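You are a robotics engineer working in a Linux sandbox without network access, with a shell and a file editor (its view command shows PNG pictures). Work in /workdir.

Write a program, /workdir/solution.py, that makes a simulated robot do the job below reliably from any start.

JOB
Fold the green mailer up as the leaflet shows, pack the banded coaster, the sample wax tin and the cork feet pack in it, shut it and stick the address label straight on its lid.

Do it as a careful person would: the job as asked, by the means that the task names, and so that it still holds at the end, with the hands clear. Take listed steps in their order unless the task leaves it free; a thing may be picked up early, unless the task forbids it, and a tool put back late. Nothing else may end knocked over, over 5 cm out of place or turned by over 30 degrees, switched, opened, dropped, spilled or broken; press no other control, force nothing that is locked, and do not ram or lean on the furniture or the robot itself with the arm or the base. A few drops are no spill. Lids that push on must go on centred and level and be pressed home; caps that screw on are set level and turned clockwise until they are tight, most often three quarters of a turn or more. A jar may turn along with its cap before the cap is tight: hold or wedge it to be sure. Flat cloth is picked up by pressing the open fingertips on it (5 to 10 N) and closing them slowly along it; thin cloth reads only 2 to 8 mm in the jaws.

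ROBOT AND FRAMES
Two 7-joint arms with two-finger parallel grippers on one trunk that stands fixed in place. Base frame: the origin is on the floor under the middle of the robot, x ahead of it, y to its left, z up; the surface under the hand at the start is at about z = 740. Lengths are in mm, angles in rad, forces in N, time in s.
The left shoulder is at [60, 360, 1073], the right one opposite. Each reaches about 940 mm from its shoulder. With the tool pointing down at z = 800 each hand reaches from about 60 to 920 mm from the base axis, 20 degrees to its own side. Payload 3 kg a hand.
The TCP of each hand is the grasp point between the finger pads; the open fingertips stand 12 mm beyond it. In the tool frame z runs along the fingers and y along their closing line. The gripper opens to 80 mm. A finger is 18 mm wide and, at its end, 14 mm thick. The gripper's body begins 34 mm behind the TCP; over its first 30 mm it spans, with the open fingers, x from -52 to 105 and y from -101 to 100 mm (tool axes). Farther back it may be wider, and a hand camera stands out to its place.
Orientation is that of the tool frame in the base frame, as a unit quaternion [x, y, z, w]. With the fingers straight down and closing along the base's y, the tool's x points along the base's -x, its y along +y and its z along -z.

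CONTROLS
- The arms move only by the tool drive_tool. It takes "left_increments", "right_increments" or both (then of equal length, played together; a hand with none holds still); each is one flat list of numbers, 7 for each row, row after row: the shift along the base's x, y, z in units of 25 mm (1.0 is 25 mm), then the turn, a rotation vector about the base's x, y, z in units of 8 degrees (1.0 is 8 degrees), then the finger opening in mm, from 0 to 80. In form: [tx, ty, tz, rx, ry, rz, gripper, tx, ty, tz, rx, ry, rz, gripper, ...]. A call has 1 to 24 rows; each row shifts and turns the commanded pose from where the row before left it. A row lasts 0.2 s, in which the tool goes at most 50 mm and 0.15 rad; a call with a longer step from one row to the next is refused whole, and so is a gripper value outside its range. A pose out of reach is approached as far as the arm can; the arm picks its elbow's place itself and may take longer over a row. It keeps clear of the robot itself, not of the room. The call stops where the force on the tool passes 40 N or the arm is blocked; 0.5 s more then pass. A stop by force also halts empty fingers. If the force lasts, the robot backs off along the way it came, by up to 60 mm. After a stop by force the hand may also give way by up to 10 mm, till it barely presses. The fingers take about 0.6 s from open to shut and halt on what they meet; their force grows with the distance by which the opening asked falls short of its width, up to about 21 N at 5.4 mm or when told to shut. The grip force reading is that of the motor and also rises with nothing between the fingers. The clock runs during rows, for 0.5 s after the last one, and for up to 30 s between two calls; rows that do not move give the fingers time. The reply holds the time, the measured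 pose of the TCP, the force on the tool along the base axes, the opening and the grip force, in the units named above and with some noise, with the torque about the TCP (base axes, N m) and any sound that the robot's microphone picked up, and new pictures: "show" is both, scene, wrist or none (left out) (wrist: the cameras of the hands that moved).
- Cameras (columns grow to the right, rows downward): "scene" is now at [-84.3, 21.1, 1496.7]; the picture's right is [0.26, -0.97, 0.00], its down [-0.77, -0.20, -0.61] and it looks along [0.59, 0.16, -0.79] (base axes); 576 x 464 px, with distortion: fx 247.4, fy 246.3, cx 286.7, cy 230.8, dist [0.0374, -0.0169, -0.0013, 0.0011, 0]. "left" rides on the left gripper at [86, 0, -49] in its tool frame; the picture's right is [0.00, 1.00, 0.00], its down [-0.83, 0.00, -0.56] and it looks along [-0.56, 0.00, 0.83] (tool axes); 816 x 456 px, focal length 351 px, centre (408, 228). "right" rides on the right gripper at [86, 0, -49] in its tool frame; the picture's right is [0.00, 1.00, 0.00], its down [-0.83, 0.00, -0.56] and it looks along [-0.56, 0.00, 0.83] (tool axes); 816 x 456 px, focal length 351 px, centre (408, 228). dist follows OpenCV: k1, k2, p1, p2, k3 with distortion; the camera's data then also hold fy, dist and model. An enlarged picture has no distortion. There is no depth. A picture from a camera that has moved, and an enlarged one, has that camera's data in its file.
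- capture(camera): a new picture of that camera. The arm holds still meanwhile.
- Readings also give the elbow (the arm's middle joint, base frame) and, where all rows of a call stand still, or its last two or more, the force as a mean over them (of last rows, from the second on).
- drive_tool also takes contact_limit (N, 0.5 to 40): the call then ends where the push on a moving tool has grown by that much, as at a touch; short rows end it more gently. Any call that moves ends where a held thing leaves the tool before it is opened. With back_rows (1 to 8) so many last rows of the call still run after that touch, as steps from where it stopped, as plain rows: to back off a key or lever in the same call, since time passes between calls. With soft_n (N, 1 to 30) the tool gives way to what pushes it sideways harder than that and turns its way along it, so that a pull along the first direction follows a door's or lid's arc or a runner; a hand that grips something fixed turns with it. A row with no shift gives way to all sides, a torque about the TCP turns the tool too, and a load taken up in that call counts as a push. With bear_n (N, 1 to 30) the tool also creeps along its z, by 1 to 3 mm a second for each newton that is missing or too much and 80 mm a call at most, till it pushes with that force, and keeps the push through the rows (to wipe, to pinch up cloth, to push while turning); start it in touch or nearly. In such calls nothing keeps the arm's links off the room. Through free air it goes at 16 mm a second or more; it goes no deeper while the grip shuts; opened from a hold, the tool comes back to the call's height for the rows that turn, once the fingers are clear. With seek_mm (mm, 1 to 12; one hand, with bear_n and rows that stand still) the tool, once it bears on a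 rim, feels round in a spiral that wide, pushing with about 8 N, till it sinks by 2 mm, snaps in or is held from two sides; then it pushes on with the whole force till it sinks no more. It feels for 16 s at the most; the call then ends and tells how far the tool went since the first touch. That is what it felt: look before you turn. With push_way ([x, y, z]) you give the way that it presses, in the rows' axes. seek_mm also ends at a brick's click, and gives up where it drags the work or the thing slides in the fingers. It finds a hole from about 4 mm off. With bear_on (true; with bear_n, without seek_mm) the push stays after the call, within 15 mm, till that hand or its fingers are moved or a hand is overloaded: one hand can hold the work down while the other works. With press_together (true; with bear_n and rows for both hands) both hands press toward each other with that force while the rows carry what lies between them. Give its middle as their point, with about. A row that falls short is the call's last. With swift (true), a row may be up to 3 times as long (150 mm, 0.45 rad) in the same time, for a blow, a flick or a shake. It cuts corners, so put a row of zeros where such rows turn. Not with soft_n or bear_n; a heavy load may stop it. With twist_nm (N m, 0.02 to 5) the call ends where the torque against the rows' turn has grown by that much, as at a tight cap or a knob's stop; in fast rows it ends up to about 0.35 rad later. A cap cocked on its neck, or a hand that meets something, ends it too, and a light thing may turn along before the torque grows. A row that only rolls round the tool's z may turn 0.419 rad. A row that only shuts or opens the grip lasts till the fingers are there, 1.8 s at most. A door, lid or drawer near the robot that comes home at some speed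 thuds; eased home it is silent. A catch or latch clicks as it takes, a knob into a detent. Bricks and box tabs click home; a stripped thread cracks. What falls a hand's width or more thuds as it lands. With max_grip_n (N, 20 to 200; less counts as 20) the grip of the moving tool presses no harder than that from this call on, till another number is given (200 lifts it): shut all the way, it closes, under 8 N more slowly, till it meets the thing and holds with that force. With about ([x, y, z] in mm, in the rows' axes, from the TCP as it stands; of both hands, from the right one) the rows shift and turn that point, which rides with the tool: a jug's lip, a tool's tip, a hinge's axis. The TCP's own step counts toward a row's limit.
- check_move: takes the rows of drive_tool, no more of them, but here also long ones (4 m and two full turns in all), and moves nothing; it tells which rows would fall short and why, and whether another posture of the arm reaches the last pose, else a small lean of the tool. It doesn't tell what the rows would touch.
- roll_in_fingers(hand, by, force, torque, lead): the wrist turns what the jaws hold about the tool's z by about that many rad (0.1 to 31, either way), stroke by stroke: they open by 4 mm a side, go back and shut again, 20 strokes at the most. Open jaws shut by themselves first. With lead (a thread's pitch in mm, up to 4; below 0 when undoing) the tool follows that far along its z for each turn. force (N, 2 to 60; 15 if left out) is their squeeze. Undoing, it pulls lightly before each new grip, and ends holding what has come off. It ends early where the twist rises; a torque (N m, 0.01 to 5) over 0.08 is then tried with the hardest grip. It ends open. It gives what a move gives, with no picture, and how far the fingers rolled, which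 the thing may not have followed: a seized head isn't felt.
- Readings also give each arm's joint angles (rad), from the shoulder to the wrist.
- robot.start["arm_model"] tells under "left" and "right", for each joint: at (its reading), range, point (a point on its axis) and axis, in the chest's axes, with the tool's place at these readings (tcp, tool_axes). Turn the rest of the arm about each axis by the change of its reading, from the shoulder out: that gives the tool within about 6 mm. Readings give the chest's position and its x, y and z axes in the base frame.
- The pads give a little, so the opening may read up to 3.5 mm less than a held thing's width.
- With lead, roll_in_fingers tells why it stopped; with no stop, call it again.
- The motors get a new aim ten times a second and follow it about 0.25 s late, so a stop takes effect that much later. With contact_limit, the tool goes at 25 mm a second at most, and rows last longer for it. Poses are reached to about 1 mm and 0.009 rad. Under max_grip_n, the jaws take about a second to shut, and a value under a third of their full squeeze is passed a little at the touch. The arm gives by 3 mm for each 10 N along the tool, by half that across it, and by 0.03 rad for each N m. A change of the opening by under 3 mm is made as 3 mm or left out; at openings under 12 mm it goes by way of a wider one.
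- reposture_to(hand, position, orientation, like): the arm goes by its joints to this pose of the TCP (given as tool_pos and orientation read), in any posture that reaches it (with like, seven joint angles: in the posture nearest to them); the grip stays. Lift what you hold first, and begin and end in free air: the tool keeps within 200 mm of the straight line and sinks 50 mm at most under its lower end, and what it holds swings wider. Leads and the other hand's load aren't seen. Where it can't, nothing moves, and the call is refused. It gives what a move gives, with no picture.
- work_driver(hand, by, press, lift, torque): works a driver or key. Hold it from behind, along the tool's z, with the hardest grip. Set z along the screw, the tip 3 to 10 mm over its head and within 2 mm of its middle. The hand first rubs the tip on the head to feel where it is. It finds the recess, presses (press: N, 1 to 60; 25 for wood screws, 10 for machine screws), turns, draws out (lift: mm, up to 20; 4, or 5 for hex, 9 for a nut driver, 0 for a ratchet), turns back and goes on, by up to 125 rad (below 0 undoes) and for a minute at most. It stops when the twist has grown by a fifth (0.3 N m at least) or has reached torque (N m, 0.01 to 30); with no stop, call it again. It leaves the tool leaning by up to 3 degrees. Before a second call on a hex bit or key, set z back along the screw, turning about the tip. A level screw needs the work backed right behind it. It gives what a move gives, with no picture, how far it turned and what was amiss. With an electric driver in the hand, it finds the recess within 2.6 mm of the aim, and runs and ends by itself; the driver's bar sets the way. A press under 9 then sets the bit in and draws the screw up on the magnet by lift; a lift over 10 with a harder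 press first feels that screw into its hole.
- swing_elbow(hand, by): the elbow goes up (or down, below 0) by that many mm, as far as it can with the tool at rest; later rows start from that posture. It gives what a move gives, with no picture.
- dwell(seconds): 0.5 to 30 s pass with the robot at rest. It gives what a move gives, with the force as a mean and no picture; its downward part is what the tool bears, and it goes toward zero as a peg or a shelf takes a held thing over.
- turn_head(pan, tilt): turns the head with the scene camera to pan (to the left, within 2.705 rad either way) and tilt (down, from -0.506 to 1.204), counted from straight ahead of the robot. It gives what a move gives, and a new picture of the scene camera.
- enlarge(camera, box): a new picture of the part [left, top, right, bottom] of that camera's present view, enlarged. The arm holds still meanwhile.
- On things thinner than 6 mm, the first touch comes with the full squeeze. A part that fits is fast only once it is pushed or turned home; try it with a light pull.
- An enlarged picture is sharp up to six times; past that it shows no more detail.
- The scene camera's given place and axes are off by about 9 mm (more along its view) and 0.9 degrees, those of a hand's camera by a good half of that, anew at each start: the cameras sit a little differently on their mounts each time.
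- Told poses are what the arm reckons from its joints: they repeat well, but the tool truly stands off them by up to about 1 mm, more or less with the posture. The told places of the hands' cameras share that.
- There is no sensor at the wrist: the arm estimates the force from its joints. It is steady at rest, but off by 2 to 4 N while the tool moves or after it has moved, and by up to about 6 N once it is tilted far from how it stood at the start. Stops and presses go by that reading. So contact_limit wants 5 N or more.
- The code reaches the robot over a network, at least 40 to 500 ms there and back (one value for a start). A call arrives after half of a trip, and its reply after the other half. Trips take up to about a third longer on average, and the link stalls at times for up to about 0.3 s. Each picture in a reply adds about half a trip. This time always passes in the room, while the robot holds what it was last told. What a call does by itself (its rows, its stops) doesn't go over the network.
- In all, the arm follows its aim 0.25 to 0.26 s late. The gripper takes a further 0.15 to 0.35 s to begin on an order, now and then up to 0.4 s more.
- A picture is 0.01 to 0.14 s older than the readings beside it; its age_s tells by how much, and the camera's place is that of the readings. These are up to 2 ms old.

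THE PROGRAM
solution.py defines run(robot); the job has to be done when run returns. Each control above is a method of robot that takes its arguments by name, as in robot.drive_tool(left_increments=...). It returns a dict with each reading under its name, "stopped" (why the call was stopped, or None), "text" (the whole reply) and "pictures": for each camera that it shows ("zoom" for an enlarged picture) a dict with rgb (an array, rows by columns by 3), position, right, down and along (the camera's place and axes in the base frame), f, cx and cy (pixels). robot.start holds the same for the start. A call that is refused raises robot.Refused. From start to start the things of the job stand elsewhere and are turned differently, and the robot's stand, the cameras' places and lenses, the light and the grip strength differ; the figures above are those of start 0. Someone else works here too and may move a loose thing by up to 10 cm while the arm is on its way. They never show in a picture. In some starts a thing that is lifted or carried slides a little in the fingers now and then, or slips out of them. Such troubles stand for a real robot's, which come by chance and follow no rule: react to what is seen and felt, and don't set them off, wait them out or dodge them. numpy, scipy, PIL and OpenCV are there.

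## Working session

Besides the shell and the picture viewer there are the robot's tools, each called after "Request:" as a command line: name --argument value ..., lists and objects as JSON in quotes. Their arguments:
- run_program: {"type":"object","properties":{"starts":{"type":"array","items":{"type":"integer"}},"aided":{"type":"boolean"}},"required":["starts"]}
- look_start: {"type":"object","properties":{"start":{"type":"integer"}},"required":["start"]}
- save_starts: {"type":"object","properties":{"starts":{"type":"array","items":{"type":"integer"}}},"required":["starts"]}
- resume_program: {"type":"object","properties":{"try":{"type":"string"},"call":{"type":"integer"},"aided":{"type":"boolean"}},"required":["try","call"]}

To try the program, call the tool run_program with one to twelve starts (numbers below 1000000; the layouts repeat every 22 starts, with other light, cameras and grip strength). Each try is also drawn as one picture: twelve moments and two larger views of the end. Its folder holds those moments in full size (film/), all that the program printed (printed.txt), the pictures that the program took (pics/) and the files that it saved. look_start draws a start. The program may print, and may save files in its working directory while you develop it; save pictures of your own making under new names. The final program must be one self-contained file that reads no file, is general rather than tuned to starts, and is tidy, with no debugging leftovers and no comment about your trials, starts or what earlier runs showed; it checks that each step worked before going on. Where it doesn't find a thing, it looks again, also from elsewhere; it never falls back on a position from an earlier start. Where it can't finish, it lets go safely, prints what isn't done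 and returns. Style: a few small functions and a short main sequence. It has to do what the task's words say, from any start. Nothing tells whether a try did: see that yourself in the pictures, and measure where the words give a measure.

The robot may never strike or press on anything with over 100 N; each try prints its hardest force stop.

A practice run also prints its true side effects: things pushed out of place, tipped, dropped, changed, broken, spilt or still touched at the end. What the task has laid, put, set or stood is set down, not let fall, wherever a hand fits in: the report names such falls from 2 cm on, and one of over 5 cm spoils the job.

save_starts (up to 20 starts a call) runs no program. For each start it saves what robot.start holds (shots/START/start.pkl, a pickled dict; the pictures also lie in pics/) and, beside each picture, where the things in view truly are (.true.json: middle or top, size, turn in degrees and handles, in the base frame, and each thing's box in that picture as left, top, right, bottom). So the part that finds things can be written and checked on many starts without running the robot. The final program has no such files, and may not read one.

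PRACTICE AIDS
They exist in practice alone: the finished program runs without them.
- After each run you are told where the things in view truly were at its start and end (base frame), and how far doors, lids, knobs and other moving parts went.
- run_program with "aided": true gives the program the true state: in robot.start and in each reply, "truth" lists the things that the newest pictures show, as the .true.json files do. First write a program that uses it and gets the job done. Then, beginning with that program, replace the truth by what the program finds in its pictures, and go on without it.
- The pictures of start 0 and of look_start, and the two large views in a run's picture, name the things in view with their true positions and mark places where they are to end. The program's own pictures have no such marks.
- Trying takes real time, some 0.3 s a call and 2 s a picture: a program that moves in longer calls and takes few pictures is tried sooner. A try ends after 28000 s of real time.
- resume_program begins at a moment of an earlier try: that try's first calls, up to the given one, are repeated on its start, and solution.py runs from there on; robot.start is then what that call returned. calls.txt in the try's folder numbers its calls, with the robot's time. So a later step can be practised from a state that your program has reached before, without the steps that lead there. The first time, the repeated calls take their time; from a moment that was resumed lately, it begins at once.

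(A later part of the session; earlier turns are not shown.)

```bash
cd /workdir; cat src/a_base.py
```

```text
"""Fold the green mailer, pack it, shut it and stick the label on.

Lengths are in mm and angles in degrees. The mailer's frame has its origin under the middle of
the base, u to the robot's right, v toward the lid and z up. Most steps are written for the
right hand and are mirrored in u for the left one. A pose is (TCP, tool axes, finger opening).
"""
import re
from collections import namedtuple
from contextlib import suppress
from functools import lru_cache
from itertools import product

import cv2
import numpy as np
from scipy.spatial.transform import Rotation

LEFT, RIGHT = -1, 1
HAND = {LEFT: 'left', RIGHT: 'right'}
TABLE = 740.0
CLEAR = 1080.0
UP, DOWN, OUT, FRONT = (0, 0, 1), (0, 0, -1), (1, 0, 0), (0, -1, 0)
STILL = [(None, None, None)]


class Snag(Exception):
    """A step did not go as it should."""


# ---------------------------------------------------------------- geometry

def vec(*parts):
    return np.array(parts, float)


def unit(v):
    return np.asarray(v, float) / np.linalg.norm(v)


def sin(angle):
    return np.sin(np.radians(angle))


def cos(angle):
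    return np.cos(np.radians(angle))


def rot(axis, angle):
    return Rotation.from_rotvec(unit(axis) * np.radians(angle)).as_matrix()


def axes(z, x):
    """Tool axes with the fingers along z and the camera on the side of x."""
    z = unit(z)
    x = unit(x - z * np.dot(x, z))
    return np.column_stack([x, np.cross(z, x), z])


def along(dip):
    """The direction toward the lid that dips by this angle."""
    return vec(0, cos(dip), -sin(dip))


def lean(angle):
    """The direction of a tool that leans outward from the vertical."""
    return vec(-sin(angle), 0, -cos(angle))


def fingers(opening):
    return None, None, opening


def raised(pose, height, opening=None):
    return pose[0] + vec(0, 0, height), pose[1], pose[2] if opening is None else opening


def between(start, end, step, turn):
    """Poses after start up to end, at most a step and a turn (rad) apart."""
    shift = end[0] - start[0]
    spin = Rotation.from_matrix(end[1] @ start[1].T).as_rotvec()
    count = max(1, int(np.ceil(max(np.linalg.norm(shift) / step, np.linalg.norm(spin) / turn))))
    return [(start[0] + shift * k / count, Rotation.from_rotvec(spin * k / count).as_matrix() @ start[1])
            for k in range(1, count + 1)]


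class Frame:
    """The frame of a thing, as seen by the hand of one side."""

    def __init__(self, origin, turn, side=RIGHT):
        self.origin, self.turn, self.side = origin, turn, side
        self.axes = turn @ np.diag([side, 1, 1])
        self.yaw = np.degrees(np.arctan2(turn[1, 0], turn[0, 0]))

    @staticmethod
    def flat(x, y, yaw):
        return Frame(vec(x, y, TABLE), rot(UP, yaw))

    def moved(self, shift, turn=0):
        return Frame(self.at(shift), self.turn @ rot(UP, turn), self.side)

    def on(self, side):
        return Frame(self.origin, self.turn, side)

    def tipped(self, angle, pivot):
        """With this side raised, turned about the line u = pivot on the table."""
        spin, point = rot(-self.side * self.turn[:, 1], angle), self.at((pivot, 0, 0))
        return Frame(point + spin @ (self.origin - point), spin @ self.turn, self.side)

    def at(self, point):
        return self.origin + np.asarray(point, float) @ self.axes.T

    def local(self, point):
        return (point - self.origin) @ self.axes

    def pose(self, point, z, x, opening=None):
        return self.at(point), axes(self.axes @ z, self.axes @ x), opening

    def tip(self, point, z, x, opening=None):
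        """The pose that puts the middle between the fingertips at the point."""
        return self.pose(point - 12 * unit(z), z, x, opening)


# ---------------------------------------------------------------- the robot

class Arm:
    """Kinematics of one arm, to choose the posture in which a step begins."""

    def __init__(self, start, side):
        model, chest = start['arm_model'][HAND[side]], vec(*start['chest position'])
        turn = np.array(start['chest axes']).T
        self.side, self.zero = side, vec(*model['at'])
        self.points = np.array(model['point']) @ turn.T + chest
        self.axes = np.array([unit(turn @ axis) for axis in model['axis']])
        self.low, self.high = (np.array(model['range']) + (0.08, -0.08)).T
        self.tcp = turn @ model['tcp'] + chest
        self.tool = Rotation.from_matrix(turn @ np.array(model['tool_axes']).T).as_matrix()

    def forward(self, joints):
        turn, shift, points, directions = np.eye(3), np.zeros(3), [], []
        spins = Rotation.from_rotvec(self.axes * (joints - self.zero)[:, None]).as_matrix()
        for point, axis, spin in zip(self.points, self.axes, spins):
            points.append(turn @ point + shift)
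            directions.append(turn @ axis)
            shift, turn = shift + turn @ (point - spin @ point), turn @ spin
        return np.array(points), np.array(directions), turn @ self.tcp + shift, turn @ self.tool

    @staticmethod
    def rates(points, directions, tcp):
        return np.vstack([np.cross(directions, tcp - points).T / 300, directions.T])

    def swivel(self, points):
        """How far the elbow is swung outward, and the axis of that swing."""
        axis, elbow = unit(points[5] - points[1]), points[3] - points[1]
        out = unit(np.cross(axis, UP))
        return np.degrees(np.arctan2(self.side * elbow @ out, elbow @ np.cross(out, axis))), axis

    def solve(self, pose, joints, swivel=None, rounds=60):
        """Joints near the given ones for the pose, and by how much they miss it."""
        for _ in range(rounds):
            points, directions, tcp, tool = self.forward(joints)
            error = np.r_[(pose[0] - tcp) / 300, Rotation.from_matrix(pose[1] @ tool.T).as_rotvec()]
            rates = self.rates(points, directions, tcp)
            if swivel is not None:
                now, axis = self.swivel(points)
                error = np.r_[error, 0.1 * np.radians(swivel - now)]
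                rates = np.vstack([rates, 0.1 * self.side * np.r_[directions[:3] @ axis, 0, 0, 0, 0]])
            step = rates.T @ np.linalg.solve(rates @ rates.T + 1e-4 * np.eye(len(error)), error)
            joints = np.clip(joints + step / max(1, abs(step).max() / 0.3), self.low, self.high)
            if abs(step).max() < 1e-3:
                break
        return joints, 300 * np.linalg.norm(error)

    def strain(self, joints, poses):
        """How near the arm comes to its limits, the table and the other shoulder on its way through the poses."""
        worst = 0
        for pose in poses[:1] + [p for a, b in zip(poses, poses[1:]) for p in between(a, b, 60, 0.3)]:
            joints, miss = self.solve(pose, joints, rounds=8)
            margin = min((joints - self.low).min(), (self.high - joints).min())
            points, directions, tcp, _ = self.forward(joints)
            swing = abs(self.swivel(points)[0] - 56)
            ease = np.linalg.svd(self.rates(points, directions, tcp), compute_uv=False)[-1]
            cramp = max(0, 305 - np.linalg.norm(points[5] - points[1]))
            sag = max(0, TABLE + 135 - (points[5] - 100 * directions[5])[2])  # of the bulge beside the wrist
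            jam = max(0, 230 - np.linalg.norm(points[5:] - points[1] * (1, -1, 1), axis=1).min())
            worst = max(worst, miss + 80 * max(0, 0.17 - margin) + 40 * max(0, 0.27 - ease) + 0.15 * cramp
                        + 0.05 * swing + 0.2 * max(0, swing - 28) + 0.6 * (sag + jam))
        return worst

    def postures(self, poses, now):
        """(cost, joints) for the first pose, best first."""
        found = []
        for roll in (-2.4, 0.6):
            joints = vec(-0.9, 0.9, 1.7, 2.2, -0.95, 1.3, roll)
            for swivel in (50, 35, 20, 65, 80, 95):
                joints, miss = self.solve(poses[0], joints, swivel)
                twin = joints * (1, -1, 1, 1, 1, 1, 1) - np.pi * np.sign(joints) * (1, 0, 1, 0, 0, 0, 0)
                for option in (joints, twin):
                    if miss < 3 and (self.low <= option).all() and (option <= self.high).all() \
                            and (option[1] > 0 or now[1] < -0.3):
                        found.append((self.strain(option, poses) + abs(option - now)[:3].max(), option))
        return sorted(found, key=lambda item: item[0])


class Rig:
    """The two arms, driven through poses in the base frame."""

    def __init__(self, robot):
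        self.robot, self.state = robot, robot.start
        self.arms = {side: Arm(robot.start, side) for side in HAND}
        self.aim = {side: self.pose(side) for side in HAND}
        self.opening = {side: min(80.0, self.width(side)) for side in HAND}
        self.holding = {side: False for side in HAND}
        self.clicks, self.source, self.begun = 0, None, set()

    def pose(self, side):
        return (vec(*self.state[HAND[side] + '_tool_pos']),
                Rotation.from_quat(self.state[HAND[side] + '_orientation']).as_matrix())

    def width(self, side):
        return self.state[HAND[side] + '_grip_width']

    def force(self, side):
        return np.linalg.norm(self.state[HAND[side] + '_contact_force'])

    def joints(self, side):
        return vec(*self.state[HAND[side] + '_joint angles'])

    def postures(self, side, poses):
        return self.arms[side].postures(poses, self.joints(side))

    def cost(self, side, poses):
        found = self.postures(side, poses)
        return found[0][0] if found else np.inf

    def plan(self, side, way, step, turn):
        """The way cut into poses that are one row apart."""
        poses = [(*self.aim[side], self.opening[side])]
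        for pose in way:
            goal = [old if new is None else new for old, new in zip(poses[-1], pose)]
            poses += [(*part, goal[2]) for part in between(poses[-1], goal, step, turn)]
        return poses[1:]

    def rows(self, side, poses):
        rows = []
        for position, tool, opening in poses:
            spin = Rotation.from_matrix(tool @ self.aim[side][1].T).as_rotvec(degrees=True)
            rows += [*(position - self.aim[side][0]) / 25, *spin / 8, opening]
            self.aim[side], self.opening[side] = (position, tool), opening
            self.holding[side] &= opening == 0
            if side == LEFT and opening:
                self.source = None
        return [float(number) for number in rows]

    def drive(self, rows, jolts=0, **options):
        """One call; the rest of its rows still run after so many stops by force."""
        self.state = self.robot.drive_tool(**rows, **options)
        self.clicks += str(self.state.get('heard')).count('click')
        jolt = re.search(r'row (\d+) .* the force on the tool', self.state['stopped'] or '')
        if jolt and jolts:
            self.drive({name: part[7 * (int(jolt[1]) - 1):] for name, part in rows.items()}, jolts - 1, **options)

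    def together(self, ways, step=45, turn=0.14, **options):
        """Drive each hand through its poses; None in a pose leaves that part as it is."""
        plans = {side: self.plan(side, way, step, turn) for side, way in ways.items()}
        count = max(map(len, plans.values()))
        plans = {side: poses + poses[-1:] * (count - len(poses)) for side, poses in plans.items()}
        for first in range(0, count, 24):
            self.drive({HAND[side] + '_increments': self.rows(side, poses[first:first + 24])
                        for side, poses in plans.items()}, **options)
            if self.state['stopped']:
                self.aim.update({side: self.pose(side) for side in plans})
                freed = re.search(r'row (\d+) \((\w+) hand\): the held thing left', self.state['stopped'])
                if not freed or self.holding[LEFT if freed[2] == 'left' else RIGHT]:
                    raise Snag('a move was stopped: %s' % self.state['stopped'])
                rest = {side: poses[first + int(freed[1]) - 1:] for side, poses in plans.items()}
                return self.together(rest, step, turn, **options)
        for side in plans:
            miss = np.linalg.norm(self.pose(side)[0] - self.aim[side][0])
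            if miss > 16 or (miss > 3 and self.force(side) < 6):
                self.aim[side] = self.pose(side)

    def go(self, side, way, step=45, **options):
        self.together({side: way}, step, **options)

    def press(self, side, force, way=STILL * 8, step=45, **options):
        """Drive on while the hand bears down with this force."""
        self.go(side, way, step, jolts=2, bear_n=force, push_way=list(DOWN), **options)

    def feel(self, side, way):
        """Drive slowly, and only until the hand touches something."""
        with suppress(Snag):
            self.go(side, way, 5, contact_limit=8)

    def wait(self, seconds):
        self.state = self.robot.dwell(seconds=seconds)

    def above(self, side, pose, height):
        """The pose brought up to this height, and nearer to the shoulder if that is out of reach."""
        position = vec(*pose[0][:2], max(height, pose[0][2]))
        wrist = position - 210 * pose[1][:, 2] - self.arms[side].points[1]
        excess = max(0, np.linalg.norm(wrist) - 765)
        return position - 1.1 * excess * unit(wrist * (1, 1, 0)), pose[1], None

    def rise(self, side, height=CLEAR):
        if self.pose(side)[0][2] < height - 5:
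            self.aim[side] = self.pose(side)
            self.go(side, [self.above(side, self.aim[side], height)])

    def reposture(self, side, poses):
        """Go by the joints to the first pose, in the posture that best suits the rest."""
        position, tool = poses[0][:2]
        for _, joints in self.postures(side, poses)[:5]:
            try:
                self.state = self.robot.reposture_to(
                    hand=HAND[side], position=position.tolist(), like=joints.tolist(),
                    orientation=Rotation.from_matrix(tool).as_quat().tolist())
            except self.robot.Refused:
                continue
            self.aim[side] = self.pose(side) if self.state['stopped'] else (position, tool)
            if self.state['stopped']:
                raise Snag('a move was stopped: %s' % self.state['stopped'])
            return True
        return False

    def fly(self, side, poses):
        """The same; where the robot finds no way, roll the wrist and go straight there first."""
        if self.reposture(side, poses):
            return
        if not self.postures(side, poses):
            raise Snag('the %s arm cannot reach its place' % HAND[side])
        arm, joints = self.arms[side], self.joints(side)
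        roll = (self.postures(side, poses)[0][1] - joints) * (0, 0, 0, 0, 0, 0, 1)
        self.go(side, [(None, arm.forward(joints + share * roll)[3], None) for share in (0.5, 1)]
                + [(*poses[0][:2], None)], 30)
        self.reposture(side, poses)

    def enter(self, side, poses, height=CLEAR):
        """Come down from above to the first pose, ready for the rest."""
        self.rise(side, height)
        self.fly(side, [self.above(side, poses[0], height)] + poses)
        self.go(side, poses[:1])

    def park(self, side):
        """Out of the scene camera's view and of the other arm's way."""
        self.rise(side)
        self.fly(side, [(vec(330, -560 * side, 1120), axes(DOWN, vec(-1, -0.3 * side, 0)))])
```

```bash
cd /workdir; sed -n 1,420p src/c_steps.py
```

```text
# ---------------------------------------------------------------- front and back wall

BACK_CREASE = vec(0, 63.8, 1.45)
LID_CREASE = vec(0, 63.8, 69.35)


def edge_pose(box, tilt, push, dip=87, height=0.8, opening=70):
    """The near fingertip against the blank's front edge, with the base tilted about its back crease."""
    edge = BACK_CREASE - (194 - push) * along(tilt) + (45, 0, height)
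    return box.tip(edge + opening / 2 * along(dip - 90), along(dip), OUT, opening)


def wall_pose(box, tilt, dip, height=0, opening=0, reach=50):
    """The grip on the front wall, with the base tilted about its back crease."""
    crease = BACK_CREASE - 127.6 * along(tilt) + (45, 0, height)
    return box.pose(crease - reach * along(dip), along(dip), OUT, opening)


def pin_pose(box, u, v, height=0):
    """The left hand's shut fingers on the blank, leaning out of the way."""
    return box.tip((u, v, 9 + height), rot(UP, 45) @ along(120), (1, -1, 0), 0)


def pin(rig, box, u, v):
    rig.go(LEFT, [pin_pose(box, u, v, 30)], 25)
    rig.go(LEFT, [pin_pose(box, u, v)], 10)
    rig.press(LEFT, 27, STILL * 4, bear_on=True)


def unpin(rig, shift):
    rig.press(LEFT, 8, STILL * 3)
    position, _ = rig.aim[LEFT] = rig.pose(LEFT)
    rig.go(LEFT, [(position + (0, 0, 30), None, None), (position + shift, None, None)])


def feel_edge(rig, box, dip, height, give):
    """Push on till the edge springs the finger open by so much; gives how far that took."""
    for push in np.arange(1, 17, 1.2):
        rig.go(box.side, [edge_pose(box, 0, push, dip, height)], 3)
        if rig.width(box.side) > 70 + give:
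            break
    return push


def lever_edge(rig, box):
    """Lever the front edge up by friction, so that it stays a little off the table."""
    side, start = RIGHT, edge_pose(box, 0, -7)
    rig.go(side, [raised(start, 20), raised(start, 5)], 15)
    rig.go(side, [start], 3)
    rig.press(side, 6, STILL * 3)
    rig.aim[side] = raised(start, -1)[:2]
    push = feel_edge(rig, box, 87, 0.8, 1.45)
    rig.go(side, [edge_pose(box, tilt, push + 1) for tilt in (1.5, 5, 11, 18, 26, 34)] + STILL * 2, 10)
    rig.go(side, [edge_pose(box, 30, push - 6), edge_pose(box, 28, -25)], 11)
    rig.aim[side] = rig.pose(side)


def scoop_edge(rig, box):
    """Lever the raised edge up again, slip the finger under it and grip; tells if that worked."""
    side = box.side
    rig.go(side, [edge_pose(box, 0, -16, 72, 25)], 20)
    rig.go(side, [edge_pose(box, 0, -14, 72, 4)], 8)
    push = feel_edge(rig, box, 72, 4, 0.5)
    arc = (5, 0.5, 72), (12, 1.5, 70), (20, 3, 64), (28, 5, 58), (36, 8, 56), (42, 12, 56)
    rig.go(side, [edge_pose(box, tilt, push + more, dip, 4) for tilt, more, dip in arc], 8)
    rig.go(side, [edge_pose(box, 42, push + 12, 56, 4, 40), wall_pose(box, 47, 58, opening=40, reach=57)], 5)
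    if not has_card(rig, side):
        rig.go(side, [fingers(70), edge_pose(box, 40, -25)], 20)
    return rig.holding[side]


def has_card(rig, side):
    rig.go(side, [fingers(0)], jolts=1)
    rig.holding[side] = 1.2 < rig.width(side) < 8
    return rig.holding[side]


def grip_card(rig, side):
    if not has_card(rig, side):
        raise Snag('the %s hand has missed the card' % HAND[side])


def shift_mailer(rig, eyes, side, needs):
    """Slide the mailer, which this hand holds, to the place that best meets the needs."""
    start, goal = eyes.box, best_place(eyes.table, eyes.box, eyes.angles, needs)
    position, tool = rig.aim[side]
    rig.go(side, [(origin + turn @ start.local(position), turn @ start.turn.T @ tool, None) for origin, turn in
                  between((start.origin, start.turn), (goal.origin, goal.turn), 20, 0.05)] + STILL, 25)
    eyes.box = goal
    return goal


def lift_front(rig, box, tilt, dip):
    """Get a deep grip on the front wall while the left hand pins the blank down."""
    pin(rig, box, 0, 105)
    if dip > 35:
        way = [wall_pose(box, tilt, dip, opening=50, reach=reach) for reach in (130, 55)]
        rig.go(RIGHT, [(position, wall_pose(box, 0, max(60, dip))[1], 50) for position, _, _ in way], 20)
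        grip_card(rig, RIGHT)
    else:
        tilt = 47
        for _ in range(5):
            lever_edge(rig, box)
            if scoop_edge(rig, box):
                break
        else:
            raise Snag('the front edge would not lift')
    rig.go(RIGHT, [wall_pose(box, share * tilt, 60, reach=57) for share in (0.64, 0.32, 0.04)], 11)
    rig.go(RIGHT, [fingers(16), wall_pose(box, 0, 60, opening=16)], 5)
    grip_card(rig, RIGHT)
    unpin(rig, (0, 0, 50))


def roll_over(rig, box):
    """Swing the base over the pinned back wall and back again."""
    pin(rig, box, -60, 200)
    forth = (15, 60), (30, 60), (45, 60), (60, 64), (75, 72), (90, 80)
    rig.go(RIGHT, [wall_pose(box, *point) for point in forth], 11)
    rig.press(RIGHT, 12, [wall_pose(box, 102, 84), wall_pose(box, 104, 108)], 8, bear_on=True)
    unpin(rig, (0, 150, 150))
    rig.press(RIGHT, 10, [wall_pose(box, *point) for point in ((114, 109), (126, 110), (135, 111))], 6)
    rig.press(RIGHT, 10, STILL * 20)
    rig.aim[RIGHT] = rig.pose(RIGHT)
    back = (122, 108), (105, 100), (90, 85), (75, 78), (55, 80), (35, 85), (15, 90), (0, 90)
    rig.go(RIGHT, [wall_pose(box, tilt, dip, 4 if tilt > 20 else 11) for tilt, dip in back], 11)


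def overbend_front(rig, box):
    rig.press(RIGHT, 6)
    rig.press(RIGHT, 6, [wall_pose(box, 0, 121, 4)] + STILL * 18, 8)
    rig.go(RIGHT, [wall_pose(box, 0, 100, 4), wall_pose(box, 0, 72, 4), fingers(56)] + STILL, 15)
    rig.aim[RIGHT] = rig.pose(RIGHT)
    rig.go(RIGHT, [wall_pose(box, 0, 72, opening=56, reach=150)], 15)


def raise_back(rig, eyes):
    box, tilt = eyes.box, eyes.seen['base', 0]
    rig.enter(LEFT, [pin_pose(box, 0, 105, 30), pin_pose(box, -60, 160)])
    rig.enter(RIGHT, [edge_pose(box, 0, -7, height=150), edge_pose(box, 0, -7, height=20), wall_pose(box, 0, 60),
                      wall_pose(box, 90, 90)])
    eyes.recheck()
    lift_front(rig, box, tilt, tilt + eyes.seen['front', 0])
    eyes.angles.update({('base', 0): 0, ('front', 0): 60})
    roll_over(rig, shift_mailer(rig, eyes, RIGHT, ROLLING))
    rig.park(LEFT)


def raise_walls(rig, eyes):
    eyes.chart(('coaster', 'tin', 'cork'))
    if eyes.seen['back', 0] < 30:
        raise_back(rig, eyes)
    else:
        hold_front(rig, eyes, RIGHT, 65, 45)
        rig.go(RIGHT, [wall_pose(eyes.box, 0, 90, 11)], 11)
    eyes.angles.update({('front', 0): 90, ('back', 0): 62})
    overbend_front(rig, shift_mailer(rig, eyes, RIGHT, WALLING))
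    rig.park(RIGHT)
    eyes.locate(front=62, back=62)
    eyes.demand(front=45, back=45)


# ---------------------------------------------------------------- side walls

WALL = dict(front_ear=90, back_ear=90, outer=90, top=90, inner=90)
HEEL = -104.7


def hold_pose(box, angle, opening=0, height=0, u=64):
    """The grip on the front wall, which stands at this angle."""
    return box.pose((u, -63.8, 1.45) - (50 + height) * along(angle), along(angle), OUT, opening)


def hold_front(rig, eyes, side, angle, u=64):
    way = [hold_pose(eyes.box.on(side), angle, 50, height, u) for height in (70, 0)]
    rig.enter(side, way)
    eyes.recheck()
    rig.go(side, way[1:], 20)
    grip_card(rig, side)


def free_front(rig, box, angle, u=64):
    rig.go(box.side, [fingers(opening) for opening in (7, 12, 18, 26, 36)])
    rig.go(box.side, [hold_pose(box, angle, 36, 90, u)], 20)


def ear_pose(box, end, wall, angle, reach, outward, backward, turn, height=0):
    """The shut fingers behind an ear of the back (end 1) or front (end -1) wall."""
    up, inward = vec(0, end * cos(wall), sin(wall)), vec(0, -end * sin(wall), cos(wall))
    ear = vec(cos(angle), 0, 0) + inward * sin(angle)
    behind = vec(sin(angle), 0, 0) - inward * cos(angle)
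    z = -unit(vec(np.tan(np.radians(outward)), np.tan(np.radians(backward)), 1))
    point = (99.8, end * 63.8, 1.45) + (39 - 3 * end) * up + reach * ear + (14.5 + end / 2) * behind
    return box.tip(point - height * z, z, (cos(turn), -sin(turn), 0), 0)


def crease_ear(rig, side, way, back):
    rig.go(side, way, 12)
    rig.wait(4)
    rig.go(side, back, 20)


def crease_ears(rig, box):
    """Overbend both ears of this side, so that they stay about square."""
    def front(angle, reach=45, height=0):
        return ear_pose(box, -1, 88, angle, reach, 20, 0, 30, height)

    def back(angle, reach=44, outward=20, backward=-10, turn=70, wall=72, height=0):
        return ear_pose(box, 1, wall, angle, reach, outward, backward, turn, height)

    side, behind = box.side, back(-25, 52, 27, -15, 0, 66)
    fore = [front(-12, 38)] + [front(angle) for angle in (15, 40, 65, 90, 115, 135, 149)]
    around = [box.pose((195, 10, 130), lean(27), OUT, 0)]
    around += [(behind[0] + box.axes @ shift, *behind[1:]) for shift in ((42, 0, 50), (38, 0, 0), (20, 0, 0))]
    aft = [back(0, 52, 27, -15, 0), back(30, 52, 27, -15, 10), back(60, 50, 22, -12, 35), back(90, 48, 20, -10, 55),
           back(120, turn=60), back(145), back(160), back(174)]
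    rig.enter(side, [front(-12, 38, 100)] + fore + around + aft)
    crease_ear(rig, side, fore, [front(120), front(90), front(65), front(65, height=70)])
    rig.go(side, around[:3])
    crease_ear(rig, side, around[3:] + aft, [back(150), back(130, 42), back(115, 42, height=25), back(100, height=80)])


def inner_pose(box, u, z, outward, opening):
    """The inner fingertip at (u, z); it keeps to the front of a flap that points at the leaflet."""
    shy = np.interp(u, (130, 210), (0, 27)) * np.interp(box.yaw, (-75, -65), (0, box.side == RIGHT))
    point = vec(u, -5 - shy, z) + (opening / 2 + 7) * lean(outward - 90)
    return box.tip(point, lean(outward), FRONT, opening)


def flap_pose(box, angle, outward, under=14, into=1.5):
    """The shut fingers under the free edge of the side flap, which is raised by this angle."""
    flap = lean(-90 - angle)
    edge = (103.2, 0, 1.45) + 139 * flap + 1.45 * lean(-angle)
    point = edge + under * (lean(outward) if angle + outward < 90 else -flap) + (7 - into) * lean(outward - 90)
    return inner_pose(box, point[0], point[2], outward, 0)


def roll_poses_side(box):
    """The inner finger leads the inner wall over the ears and down."""
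    arc = (25, 20, 40), (50, 20, 70), (75, 20, 70), (95, 15, 66), (115, 8, 58), (130, 0, 52)
    return [inner_pose(box, 100 - 48 * sin(angle) + 5 * cos(angle), 72 + 48 * cos(angle) + 5 * sin(angle), *hand)
            for angle, *hand in arc]


def straddle_pose(box, opening, z, outward=0):
    """The fingers on both faces of the double wall."""
    return box.tip((104.7 - max(opening, 9.5) / 2, 0, z), lean(outward), FRONT, opening)


def palm_pose(box, outward, opening):
    """The same, with the hand tilted about its palm, which rests on the wall's top."""
    return box.pose((100, 0, 76) + 35 * lean(outward), lean(outward), FRONT, opening)


def tip_up(rig, box, tilt, front, pivot=HEEL):
    """The hand that holds the front wall tips the box toward itself."""
    rig.go(-box.side, [hold_pose(box.tipped(tilt * k / 3, pivot).on(-box.side), front) for k in (1, 2, 3)], 10)
    return box.tipped(tilt, pivot)


def lift_flap(rig, box, rest, tilt, front):
    """Tip the box, get under the side flap, which rests at this angle, and raise it while the box is set down."""
    side, tipped, rest = box.side, tip_up(rig, box, tilt, front), max(0, rest - 8)
    stages = list(zip(tilt * vec(1, 1, 0.75, 0.4, 0, 0, 0, 0), np.maximum(rest, (0, 12, 28, 46, 65, 76, 84, 91))))
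    poses = [flap_pose(box.tipped(now, HEEL), angle, now + (15 if angle else 12), 16, 3) for now, angle in stages]
    beside = [flap_pose(tipped, rest, tilt + 8, -70, -10), flap_pose(tipped, rest, tilt + 8, 24, -12)]
    rig.enter(side, beside + poses + roll_poses_side(box))
    rig.go(side, beside[1:], 20)
    for (now, _), pose in zip(stages, poses):
        rig.together({side: [pose], -side: [hold_pose(box.tipped(now, HEEL).on(-side), front)]}, 8)


def push_flap(rig, box, angle):
    """Push the side flap upright from the angle at which it rests."""
    side, rest = box.side, min(50, angle - 2)
    beside = [flap_pose(box, rest, 8, -60, -16), flap_pose(box, rest, 8, 14, -14)]
    way = [flap_pose(box, angle, min(15, angle / 4.5)) for angle in (rest, rest / 2 + 30, 60, 70, 77, 84, 90)]
    rig.enter(side, beside + way + roll_poses_side(box), TABLE + 180)
    rig.go(side, beside[1:], 20)
    rig.go(side, way, 10)


def roll_wall(rig, box):
    side, rig.clicks = box.side, 0
    rig.go(side, roll_poses_side(box), 10)
    rig.go(side, [straddle_pose(box, opening, max(29, opening - 4)) for opening in range(48, 19, -4)], 5)


def lock_wall(rig, box):
    """Pinch the double wall and press on it; ease its tabs along the floor till they click into their slots."""
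    side = box.side
    rig.go(side, [straddle_pose(box, 14, 29, -3), straddle_pose(box, 7.5, 29, 2), straddle_pose(box, 7.5, 29, 8)],
           5, turn=0.04)
    rig.begun.add(side)
    for force in (21, 21, 18, 24, 21):
        rig.go(side, [straddle_pose(box, 7.5, 29, outward) for outward in (-6, 8, 0)], turn=0.06, jolts=2)
        rig.press(side, 29, STILL * 14)
        rig.press(side, 29, [fingers(14)] + STILL * 10)
        if rig.clicks < 2:
            rig.press(side, force, STILL * 5 + [fingers(10.5)] + STILL * 6)
            rig.press(side, force, [palm_pose(box, -8.5, 10.5)], turn=0.005)
            rig.press(side, 29, STILL * 5 + [palm_pose(box, 0, 14)] + STILL * 6, turn=0.02)
        position, _ = rig.aim[side] = rig.pose(side)
        rig.go(side, [(position + (0, 0, 9), None, None)])
        if rig.clicks >= 2:
            return
    raise Snag('the tabs did not click home')


def leave_wall(rig, box):
    rig.go(box.side, [fingers(26)] + STILL + [box.tip((99, 0, 110), DOWN, FRONT, 26)], 15)
    rig.park(box.side)


def ear_grip_pose(box, wall, opening=0, away=0):
    """The grip on the back ear, with the back wall at this angle."""
    point = (99.8, 63.8, 1.45) - 46 * along(180 - wall) - 44 * along(90 - wall)
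    return box.pose(point - away * along(165 - wall), along(165 - wall), FRONT, opening)


def span_pose(box, shift=0, height=0, tilt=16, opening=80):
    """One fingertip on the top edge of the back ear, the other against the front wall."""
    skew = rot(UP, -10)
    point = (103, 20 + shift, 58.5 + height) - (opening / 2 + 14) * skew @ along(-tilt)
    return box.tip(point, skew @ along(90 - tilt), skew @ OUT, opening)


def stand_walls(rig, eyes, side):
    """Bring front and back wall upright by their ears, and leave the other hand holding them so."""
    box = eyes.box.on(side)
    way = [ear_grip_pose(box, wall) for wall in (62, 72, 82, 91)]
    rig.enter(side, [ear_grip_pose(box, 62, 30, 70)] + way)
    eyes.recheck()
    rig.go(side, [ear_grip_pose(box, 62, 30)], 15)
    grip_card(rig, side)
    rig.press(side, 6, way[1:], 8)
    rig.press(side, 22, bear_on=True)
    rig.enter(-side, [span_pose(box.on(-side), -30, 70), span_pose(box.on(-side))])
    other = eyes.locate(-side, back=90, outer=8).on(-side)
    rig.go(-side, [span_pose(other, -30, 22)], 10)
    rig.go(-side, [span_pose(other, -12, 20), span_pose(other, -2, 12), span_pose(other, 0, 3)], 6)
    rig.press(-side, 22)
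    rig.press(-side, 22, [span_pose(other, 0, 3, 0, 76)] + STILL * 4, 2, bear_on=True)
    away = [ear_grip_pose(box, 91, 22, 50), box.tip((170, -20, 170), lean(8), FRONT, 0)]
    rig.go(side, [fingers(22)] + STILL + away, 20)


def leave_front(rig, box):
    """The hand that holds the front wall sets the box down and lets go; both hands leave."""
    holder = box.on(-box.side)
    rig.go(holder.side, [hold_pose(holder, 88), hold_pose(holder, 78)], 10)
    free_front(rig, holder, 78)
    rig.park(box.side)
    rig.park(holder.side)


def fold_ears(rig, eyes, side, pivot):
    hold_front(rig, eyes, -side, 78)
    box = eyes.locate(front=78).on(side)
    crease_ears(rig, tip_up(rig, box, 22, 88, pivot))
    rig.rise(side)
    leave_front(rig, box)
    eyes.locate(side, front=65, front_ear=87, back_ear=87)
    eyes.demand(side, front_ear=65, back_ear=65)


def crease_flap(rig, eyes, side):
    rest = eyes.seen['outer', side]
    if rest < 28:
        hold_front(rig, eyes, -side, 78)
        box = eyes.locate(front=78).on(side)
        lift_flap(rig, box, rest, 22, 88)
        rig.wait(3)
        rig.go(side, [inner_pose(box, u, z, 15, 0) for u, z in ((135, 120), (180, 105), (215, 160))], 20)
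        leave_front(rig, box)
    eyes.locate(side, front=65, outer=42)
    eyes.demand(side, outer=28)


def first_wall(rig, eyes, side):
    stand_walls(rig, eyes, side)
    box = eyes.locate(front=88, back=88).on(side)
    eyes.demand(front=76, back=76)
    push_flap(rig, box, eyes.seen['outer', side])
    rig.press(-side, 10, bear_on=True)
    box = eyes.locate(side, outer=88).on(side)
    eyes.demand(side, outer=75)
    roll_wall(rig, box)
    rig.aim[-side] = rig.pose(-side)
    rig.go(-side, [span_pose(box.on(-side), -6, 15), span_pose(box.on(-side), -20, 70)], 8)
    lock_wall(rig, box)
    leave_wall(rig, box)
    rig.park(-side)


def second_wall(rig, eyes, side):
    rest = eyes.seen['outer', side]
    hold_front(rig, eyes, -side, 87)
    box = eyes.locate().on(side)
    if rest < 38:
        lift_flap(rig, box, rest, 26, 87)
    else:
        push_flap(rig, box, rest)
    box = eyes.locate(side, outer=90).on(side)
    eyes.demand(side, outer=75)
    roll_wall(rig, box)
    free_front(rig, box.on(-side), 87)
    lock_wall(rig, box)
    rig.park(-side)
    eyes.box = Frame.flat(*box.origin[:2], -90)
    rig.go(side, [straddle_pose(box, 8, 31)] + STILL + [straddle_pose(eyes.box.on(side), 8, 31)], 8)
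    leave_wall(rig, eyes.box.on(side))


def close_side(rig, eyes, side, roll):
    if side not in rig.begun and eyes.seen['inner', side] < 24:
        roll(rig, eyes, side)
    eyes.locate(side, front=88, back=89, **WALL)
    eyes.demand(side, outer=80, inner=70)
```

```bash
cd /workdir; sed -n 420,830p src/c_steps.py
```

```text
# ---------------------------------------------------------------- packing

# How high above its foot a thing is gripped, and for each turn of the jaws its width and their opening.
GRIPS = {'coaster': (91, [(0, 12, 48)]),
         'tin': (17, [(turn, 44, 62) for turn in range(-60, 91, 30)]),
         'cork': (17, [(0, 36, 56), (90, 70, 80)])}
Grip = namedtuple('Grip', 'height turn width opening pitch tool')


def grip_poses(place, grip):
    """A pose from which the hand's camera sees the thing, and the pose that takes it."""
    tool = place.turn @ rot(UP, grip.turn) @ grip.tool
    return [(place.origin + (grip.height + 70) * tool[:, 2] / tool[2, 2], tool, grip.opening),
            (place.at((0, 0, grip.height + 20 * abs(tool[2, 1]))), tool, grip.opening)]


def best_grip(rig, eyes, name, place, view):
    """The grip that has room around it and suits the left arm."""
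    (height, turns), options = GRIPS[name], []
    tilts = (0, 0), (12, 0), (24, 0), (0, 7), (12, 7), (12, 12), (22, 12)
    for (turn, width, opening), (pitch, roll), camera in product(turns, tilts, (-1, 1)):
        turned = place.moved((0, 0, 0), turn)
        aside = np.sign(turned.local(rig.arms[LEFT].points[1])[0])
        tool = rot(FRONT, -aside * roll) @ axes(DOWN, vec(0, camera, 0)) @ rot(FRONT, pitch)
        grip = Grip(height, turn, width, opening, pitch, tool)
        look, take = grip_poses(place, grip)
        cost = 0.2 * pitch + 0.6 * roll + width / 4 + (take[1][0, 0] > 0) - 20 * view.bareness(turned, width)
        options.append((cost + max(eyes.crowding(look), eyes.crowding(take)), grip))
    least, best = np.inf, None
    for cost, grip in sorted(options, key=lambda option: option[0]):
        if cost + 7 > least:
            break
        look, take = grip_poses(place, grip)
        cost += rig.cost(LEFT, [raised(look, 80), look, take])
        if cost < least:
            least, best = cost, grip
    if not best or eyes.crowding(grip_poses(place, best)[1]) > 22:
        raise Snag('the %s is out of reach' % name)
    return best


def pick(rig, eyes, name):
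    """Take a thing with the left hand; gives the grip."""
    place, view = eyes.find(name)
    grip = best_grip(rig, eyes, name, place, view)
    rig.enter(LEFT, grip_poses(place, grip))
    pose = grip_poses(eyes.refine(name, place), grip)[1]
    rig.go(LEFT, [raised(pose, 50), raised(pose, 30)], 20)
    rig.go(LEFT, [pose], 5, contact_limit=12)
    rig.go(LEFT, [fingers(0)])
    if not 0.86 * grip.width - 3 < rig.width(LEFT) < grip.width + 3:
        raise Snag('the %s is not in the fingers' % name)
    rig.holding[LEFT], rig.source = True, raised(pose, 0, 0)
    rig.begun.add(name)
    rig.go(LEFT, [raised(pose, 25, 0)], 10)
    rig.go(LEFT, [raised(pose, 180, 0)], 25)
    return grip


def over_mailer(rig, eyes, poses, height, side=LEFT):
    """Bring what the hand holds to the first of poses(box), wherever the mailer is by then."""
    for _ in range(3):
        rig.enter(side, poses(eyes.box), height)
        if eyes.stayed():
            break
    return eyes.box


def set_down(rig, pose):
    """Lower the load to the pose, or till it touches."""
    if rig.width(LEFT) < 6:
        raise Snag('the load has slipped out of the fingers')
    rig.go(LEFT, [raised(pose, 20)], 10, contact_limit=12)
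    rig.feel(LEFT, [pose])


def put_coaster(rig, eyes, grip):
    """Stand it on the floor, leaning, and let it down on one finger."""
    foot = vec(47, 5, 2.9)

    def held(box, angle, height=0):
        point = foot + 87 * lean(90 + angle) + 6 * lean(180 + angle) + (0, 0, height)
        position, tool, _ = box.pose(point, lean(angle - 90), FRONT)
        return position, tool @ rot(FRONT, grip.pitch), 0

    def propped(box):
        stages = (42, 18, 16), (36, 10, 16), (30, 4, 16), (24, 0, 15), (18, 0, 7)
        return [box.tip(foot + 95 * lean(90 + angle) + depth * lean(-outward) + 40 * lean(-90 - outward),
                        lean(-outward), FRONT, 80) for angle, outward, depth in stages]

    box = over_mailer(rig, eyes, lambda box: [held(box, 80, 150), held(box, 66)] + propped(box), CLEAR + 60)
    lower = propped(box)
    away = lower[-1][0] - 10 * box.axes[:, 0], *lower[-1][1:]
    rig.go(LEFT, [held(box, 74, 85)], 15)
    set_down(rig, held(box, 66))
    rig.go(LEFT, [fingers(opening) for opening in (18, 26, 34, 42, 50, 58, 66, 74, 80)])
    rig.go(LEFT, lower + [away], 3)
    rig.go(LEFT, [raised(away, 150)], 20)


def put_flat(rig, eyes, grip):
    """The tin goes on the coaster, the cork feet beside it or, if held by their ends, in front of the tin."""
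    point, outward, pitch = {44: ((25, 8, 15), -6, 7), 36: ((-58, 0, 7), 12, 0), 70: ((25, -35, 19), -6, 3)}[grip.width]
    opening = min(80, grip.width + 10)

    def held(box, height, opening=0):
        z, gap = lean(outward), 2 + grip.width / 2 * sin(abs(outward)) + 25 * sin(abs(grip.pitch - pitch))
        position, tool, _ = box.pose(point + vec(0, 0, height + gap) - 17 * z, z, FRONT)
        return position, tool @ rot(FRONT, pitch), opening

    box = over_mailer(rig, eyes, lambda box: [held(box, 130), held(box, 0)], CLEAR + 25)
    rig.go(LEFT, [held(box, 70)], 20)
    set_down(rig, held(box, 0))
    rig.go(LEFT, [fingers(opening)] + STILL + [held(box, 150, opening)], 20)


def is_packed(rig, eyes, name):
    """Look into the mailer, from a second place if need be."""
    poses = [eyes.box.pose(point, DOWN, FRONT, 80) for point in ((0, 0, 190), (-30, 0, 150))]
    if np.linalg.norm(rig.pose(LEFT)[0] - poses[0][0]) > 150:
        rig.enter(LEFT, poses)
    for pose in poses:
        rig.go(LEFT, [pose] + STILL)
        eyes.locate()
        packed = eyes.lies_inside('lying coaster' if name == 'coaster' else name)
        if packed:
            break
    rig.park(LEFT)
    return packed


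def pack(rig, eyes, name, put):
    if name not in rig.begun or not is_packed(rig, eyes, name):
        put(rig, eyes, pick(rig, eyes, name))
        if not is_packed(rig, eyes, name):
            raise Snag('the %s is not in the mailer' % name)


# ---------------------------------------------------------------- the lid

def wing_pose(box, angle, reach, opening, away=0):
    """From the side: the front fingertip behind the lid's wing, which is folded by this angle."""
    point = vec(92.2 + reach * cos(angle) + 1.5 * sin(angle) + 4.5, 63.8 - reach * sin(angle) + 1.5 * cos(angle), 125)
    point[1] += opening / 2 + 14 * np.clip((105 - angle) / 30, 0, 1)
    return box.tip(point - away * lean(60), lean(60), (1, 0, -1), opening)


def crease_wing(rig, box, depth):
    """Sweep the wing round against the lid and pinch it there, so that it stays square."""
    sweep = [wing_pose(box, *point) for point in
             ((-27, 46, 20), (0, 40, 20), (25, 40, 20), (50, 40, 40), (75, 38, 60), (100, 36, 70), (120, 34, 70))]
    pinch = [wing_pose(box, angle, -depth / cos(angle), 3 - depth * sin(angle) / cos(angle))
             for angle in (130, 140, 150)]
    rig.enter(box.side, sweep)
    rig.go(box.side, sweep[1:], 10)
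    rig.go(box.side, pinch[:2] + [raised(pinch[2], 0, 12)] + STILL * 3, 6)
    rig.wait(4)
    rig.go(box.side, [sweep[-1], wing_pose(box, 90, 36, 70), wing_pose(box, 90, 36, 70, 60)], 15)


def tuck_pose(box, lid, tuck, opening=0, away=0):
    """The grip on the tuck flap; lid is the lid's angle over the shut box."""
    point = LID_CREASE + (58, 0, 0) - 124.4 * along(lid) - (35 + away) * along(lid - tuck)
    return box.pose(point, along(lid - tuck), OUT, opening)


def crease_tuck(rig, box, rest):
    bend = [tuck_pose(box, 90 + 2.5 * k, max(rest, 17.5 * k)) for k in range(1, 7)]
    rig.enter(box.side, [tuck_pose(box, 90, rest, 40, 100), tuck_pose(box, 90, rest, 40)] + bend)
    rig.go(box.side, [tuck_pose(box, 90, rest, 40)], 20)
    grip_card(rig, box.side)
    rig.go(box.side, bend, 12)
    rig.wait(2)
    rig.go(box.side, [tuck_pose(box, 98, 75), tuck_pose(box, 90, 55), fingers(50)] + STILL
           + [tuck_pose(box, 90, 55, 50, 90)], 20)


def fold_wing(rig, eyes, side, u):
    """Crease this side's wing while the other hand holds the box; pinch deeper if it has sprung back before."""
    depth, least = (21, 85) if eyes.seen['wing', side] < 45 else (26, 78)
    eyes.chart()
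    hold_front(rig, eyes, -side, 90, u)
    if side == LEFT:
        eyes.locate()
        shift_mailer(rig, eyes, -side, CREASING)
    box = eyes.locate().on(side)
    crease_wing(rig, box, depth)
    rig.park(side)
    rig.go(-side, [fingers(36)] + STILL + [hold_pose(box.on(-side), 90, 36, 60, u)], 20)
    rig.park(-side)
    eyes.locate(side, wing=91)
    eyes.demand(side, wing=least)


def fold_tuck(rig, eyes):
    """Crease the tuck flap; the hand that holds the box then draws back before it rises, to keep off the flap."""
    if eyes.seen['tuck', 0] < 35:
        hold_front(rig, eyes, LEFT, 90, 52)
        crease_tuck(rig, eyes.locate(), eyes.angles['tuck', 0])
        rig.park(RIGHT)
        box = shift_mailer(rig, eyes, LEFT, SHUTTING)
        rig.go(LEFT, [fingers(36)] + STILL)
        rig.go(LEFT, [box.on(LEFT).tip((52, v, z), DOWN, OUT) for v, z in ((-64, 73), (-124, 78))], 20)
        rig.park(LEFT)
    eyes.locate(tuck=56)
    eyes.demand(tuck=35)


def vee_pose(box, lid, tuck, dip, depth, slack=0):
    """The crease between lid and tuck flap wedged this deep between the fingertips."""
    rear, fore = dip - lid, lid - tuck + 180 - dip
    back, front = (depth * sin(rear) + 1.45) / cos(rear) + slack, (depth * sin(fore) + 1.45) / cos(fore)
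    point = LID_CREASE - 124.4 * along(lid) + depth * along(dip) + (back - front) / 2 * along(dip - 90)
    return box.tip(point, along(dip), OUT, min(80, back + front))


def swing_lid(rig, eyes, start):
    """Fold the tuck flap under and keep it so while the lid swings down from this angle."""
    box = eyes.box

    def over(shift, height, dip):
        point = LID_CREASE - (124.4 + height) * along(start) + shift * along(start - 90) + 37 * along(dip - 90)
        return box.tip(point, along(dip), OUT, 60)

    near = [over(-40, 55, start), over(-42, 20, start), over(-45, 0, start + 8)]
    swing = [vee_pose(box, start, 104, start + 20, 20, 6), vee_pose(box, start - 2, 114, start + 23, 27)]
    swing += [vee_pose(box, lid, 123, lid + 25, 31) for lid in np.linspace(start - 4, 21, 8)]
    rig.enter(RIGHT, near + swing)
    eyes.recheck()
    rig.go(RIGHT, near, 12)
    rig.go(RIGHT, swing, 8)
    rig.go(RIGHT, [push_pose(box, 21, 62, swing[-1][2]), push_pose(box, 19, 76, 50), push_pose(box, 17)], 5)


def push_pose(box, lid, dip=90, opening=60):
    """The rear fingertip on the lid."""
    point = LID_CREASE - 90 * along(lid) + 1.5 * along(lid - 90) - opening / 2 * along(dip - 90)
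    return box.tip(point, along(dip), OUT, opening)


def shut(rig, eyes):
    if eyes.seen['lid', 0] < 60:
        swing_lid(rig, eyes, min(90, 90 - eyes.seen['lid', 0]))
    else:
        rig.enter(RIGHT, [push_pose(eyes.box, 30), push_pose(eyes.box, 0)])
    rig.go(RIGHT, [push_pose(eyes.box, 1)], 4)
    rig.press(RIGHT, 12)
    gap = rig.pose(RIGHT)[0][2] - push_pose(eyes.box, 0)[0][2]
    rig.go(RIGHT, [push_pose(eyes.box, 30)], 6)
    rig.park(RIGHT)
    eyes.locate(lid=91, tuck=89)
    eyes.demand(lid=86, tuck=80)
    if gap > 0:
        raise Snag('the lid does not go home')


# ---------------------------------------------------------------- the label

Pinch = namedtuple('Pinch', 'side dip skew')


def pinch_pose(frame, pinch, point, dip, opening, away=0):
    """From the front and askew, with the jaws closing on the faces of a sheet that dips along v."""
    skew = rot(along(dip - 90), pinch.skew)
    return frame.on(pinch.side).tip(point - away * skew @ along(dip), skew @ along(dip), -skew @ OUT, opening)


def peel_poses(feeder, pinch):
    """Up to the end that stands out of the feeder, and away with it."""
    stages = (0, 36, 40), (0, 36, 0), (15, 0, 0), (50, 0, 0), (150, 0, 0)
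    return [pinch_pose(feeder, pinch, vec(0, -45 + min(8, height / 6), 80 + height), pinch.dip, opening, away)
            for height, opening, away in stages]


def label_pose(box, pinch, slope, height=0, opening=0, back=0):
    """The label's far end at the back of the lid, and its near end in the fingers."""
    chord = 102 - max(0, 46 - slope) ** 2 / 400
    return pinch_pose(box, pinch, (0, 57 - back, 69 + height) - chord * along(slope), 52, opening)


def take_label(rig, eyes):
    """Peel it off with the hand and at the slant that suit best; gives that pinch."""
    def cost(pinch):
        poses = peel_poses(feeder, pinch)
        habit = 0.15 * pinch.dip - 0.1 * pinch.skew + 10 * pinch.side + 15 * (pinch in rig.begun)
        return habit + rig.cost(pinch.side, poses[-1:] + poses[:2])

    feeder, _ = eyes.find('label')
    pinch = min(map(Pinch._make, product(HAND, (38, 45, 52), (14, 22, 30))), key=cost)
    poses = peel_poses(feeder, pinch)
    rig.begun.add(pinch)
    rig.rise(-pinch.side, CLEAR + 170)
    rig.enter(pinch.side, poses[:2])
    rig.go(pinch.side, poses[1:2], 10)
    rig.go(pinch.side, [fingers(0)] + STILL)
    rig.go(pinch.side, poses[2:4], 6)
    rig.go(pinch.side, poses[4:], 15)
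    if rig.width(pinch.side) < 0.1:
        raise Snag('the label is not in the fingers')
    return pinch


def lay_label(rig, eyes, pinch):
    """Touch the far end down, lay the rest toward the front and let go while the other hand holds it."""
    side = pinch.side
    box = over_mailer(rig, eyes, lambda box: [label_pose(box, pinch, 59, 50), label_pose(box, pinch, 12)], CLEAR, side)
    rig.go(side, [label_pose(box, pinch, 59, 10)], 20)
    rig.go(side, [label_pose(box, pinch, slope) for slope in (59, 54, 46, 36, 26, 18, 13)], 5)
    rig.enter(-side, [box.on(-side).tip((15, 40, 79), (-0.6, -0.3, -1), OUT, 0)])
    rig.press(-side, 6, bear_on=True)
    rig.go(side, [label_pose(box, pinch, 13, 0, 6), label_pose(box, pinch, 13, 5, 16)] + STILL
           + [label_pose(box, pinch, 13, 5, 16, 35)], 3)
    rig.park(side)
    rig.park(-side)


def stick_label(rig, eyes):
    if not eyes.label_on_lid():
        lay_label(rig, eyes, take_label(rig, eyes))
    if not eyes.label_on_lid():
        raise Snag('the label is not on the lid')


def smooth_label(rig, eyes):
    def dab(v, height):
        return eyes.box.tip((0, v, 68 + height), DOWN, FRONT, 24)

    rig.enter(RIGHT, [dab(48, 10), dab(-48, 10)])
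    for v in np.linspace(48, -48, 6):
        rig.go(RIGHT, [dab(v, 10), dab(v, 6)], 10)
        rig.press(RIGHT, 8)
        rig.aim[RIGHT] = rig.pose(RIGHT)
        rig.go(RIGHT, [dab(v, 14)], 10)
    rig.park(RIGHT)
    offset = eyes.label_on_lid()
    if not offset or abs(offset[1]) > 12 or abs(offset[2]) > 8:
        raise Snag('the label does not lie straight on the lid')


STEPS = [
    ('find the blank', survey),
    ('raise the front and the back wall', raise_walls),
    ('fold the left ears in', fold_ears, LEFT, -172),
    ('fold the right ears in', fold_ears, RIGHT, HEEL),
    ('crease the right flap', crease_flap, RIGHT),
    ('roll the right wall over', close_side, RIGHT, first_wall),
    ('roll the left wall over', close_side, LEFT, second_wall),
    ('pack the coaster', pack, 'coaster', put_coaster),
    ('pack the tin', pack, 'tin', put_flat),
    ('pack the cork feet', pack, 'cork', put_flat),
    ('fold the left wing in', fold_wing, LEFT, 75),
    ('fold the right wing in', fold_wing, RIGHT, 52),
    ('fold the tuck flap in', fold_tuck),
    ('shut the lid', shut),
    ('stick the label on', stick_label),
    ('press the label down', smooth_label)]


def let_go(rig):
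    """Put back what is carried, open both hands, draw them back along the fingers and park them."""
    rig.wait(1)
    if rig.source and rig.holding[LEFT] and rig.width(LEFT) > 6:
        rig.enter(LEFT, [raised(rig.source, 40)])
        rig.feel(LEFT, [rig.source])
    rig.source = None
    for side in HAND:
        position, tool = rig.aim[side] = rig.pose(side)
        if position[2] < CLEAR - 50:
            opening = min(80, rig.width(side) + 14)
            rig.go(side, [fingers(opening)] + STILL + [(position - 60 * tool[:, 2], None, None)], 15)
            rig.rise(side)
    for side in HAND:
        rig.park(side)


def attempt(rig, eyes, step, details):
    """Do a step; if it goes wrong, let go, look again and begin it anew."""
    for again in range(5):
        try:
            if again:
                let_go(rig)
                if step is not survey:
                    eyes.locate()
            step(rig, eyes, *details)
            return True
        except (Snag, rig.robot.Refused) as snag:
            print('Trouble:', snag)
    return False


def run(robot):
    rig = Rig(robot)
    eyes = Eyes(rig)
    for number, (_, step, *details) in enumerate(STEPS):
        if not attempt(rig, eyes, step, details):
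            with suppress(Snag, robot.Refused):
                let_go(rig)
            print('Not done:', '; '.join(task for task, *_ in STEPS[number:]))
            return
```

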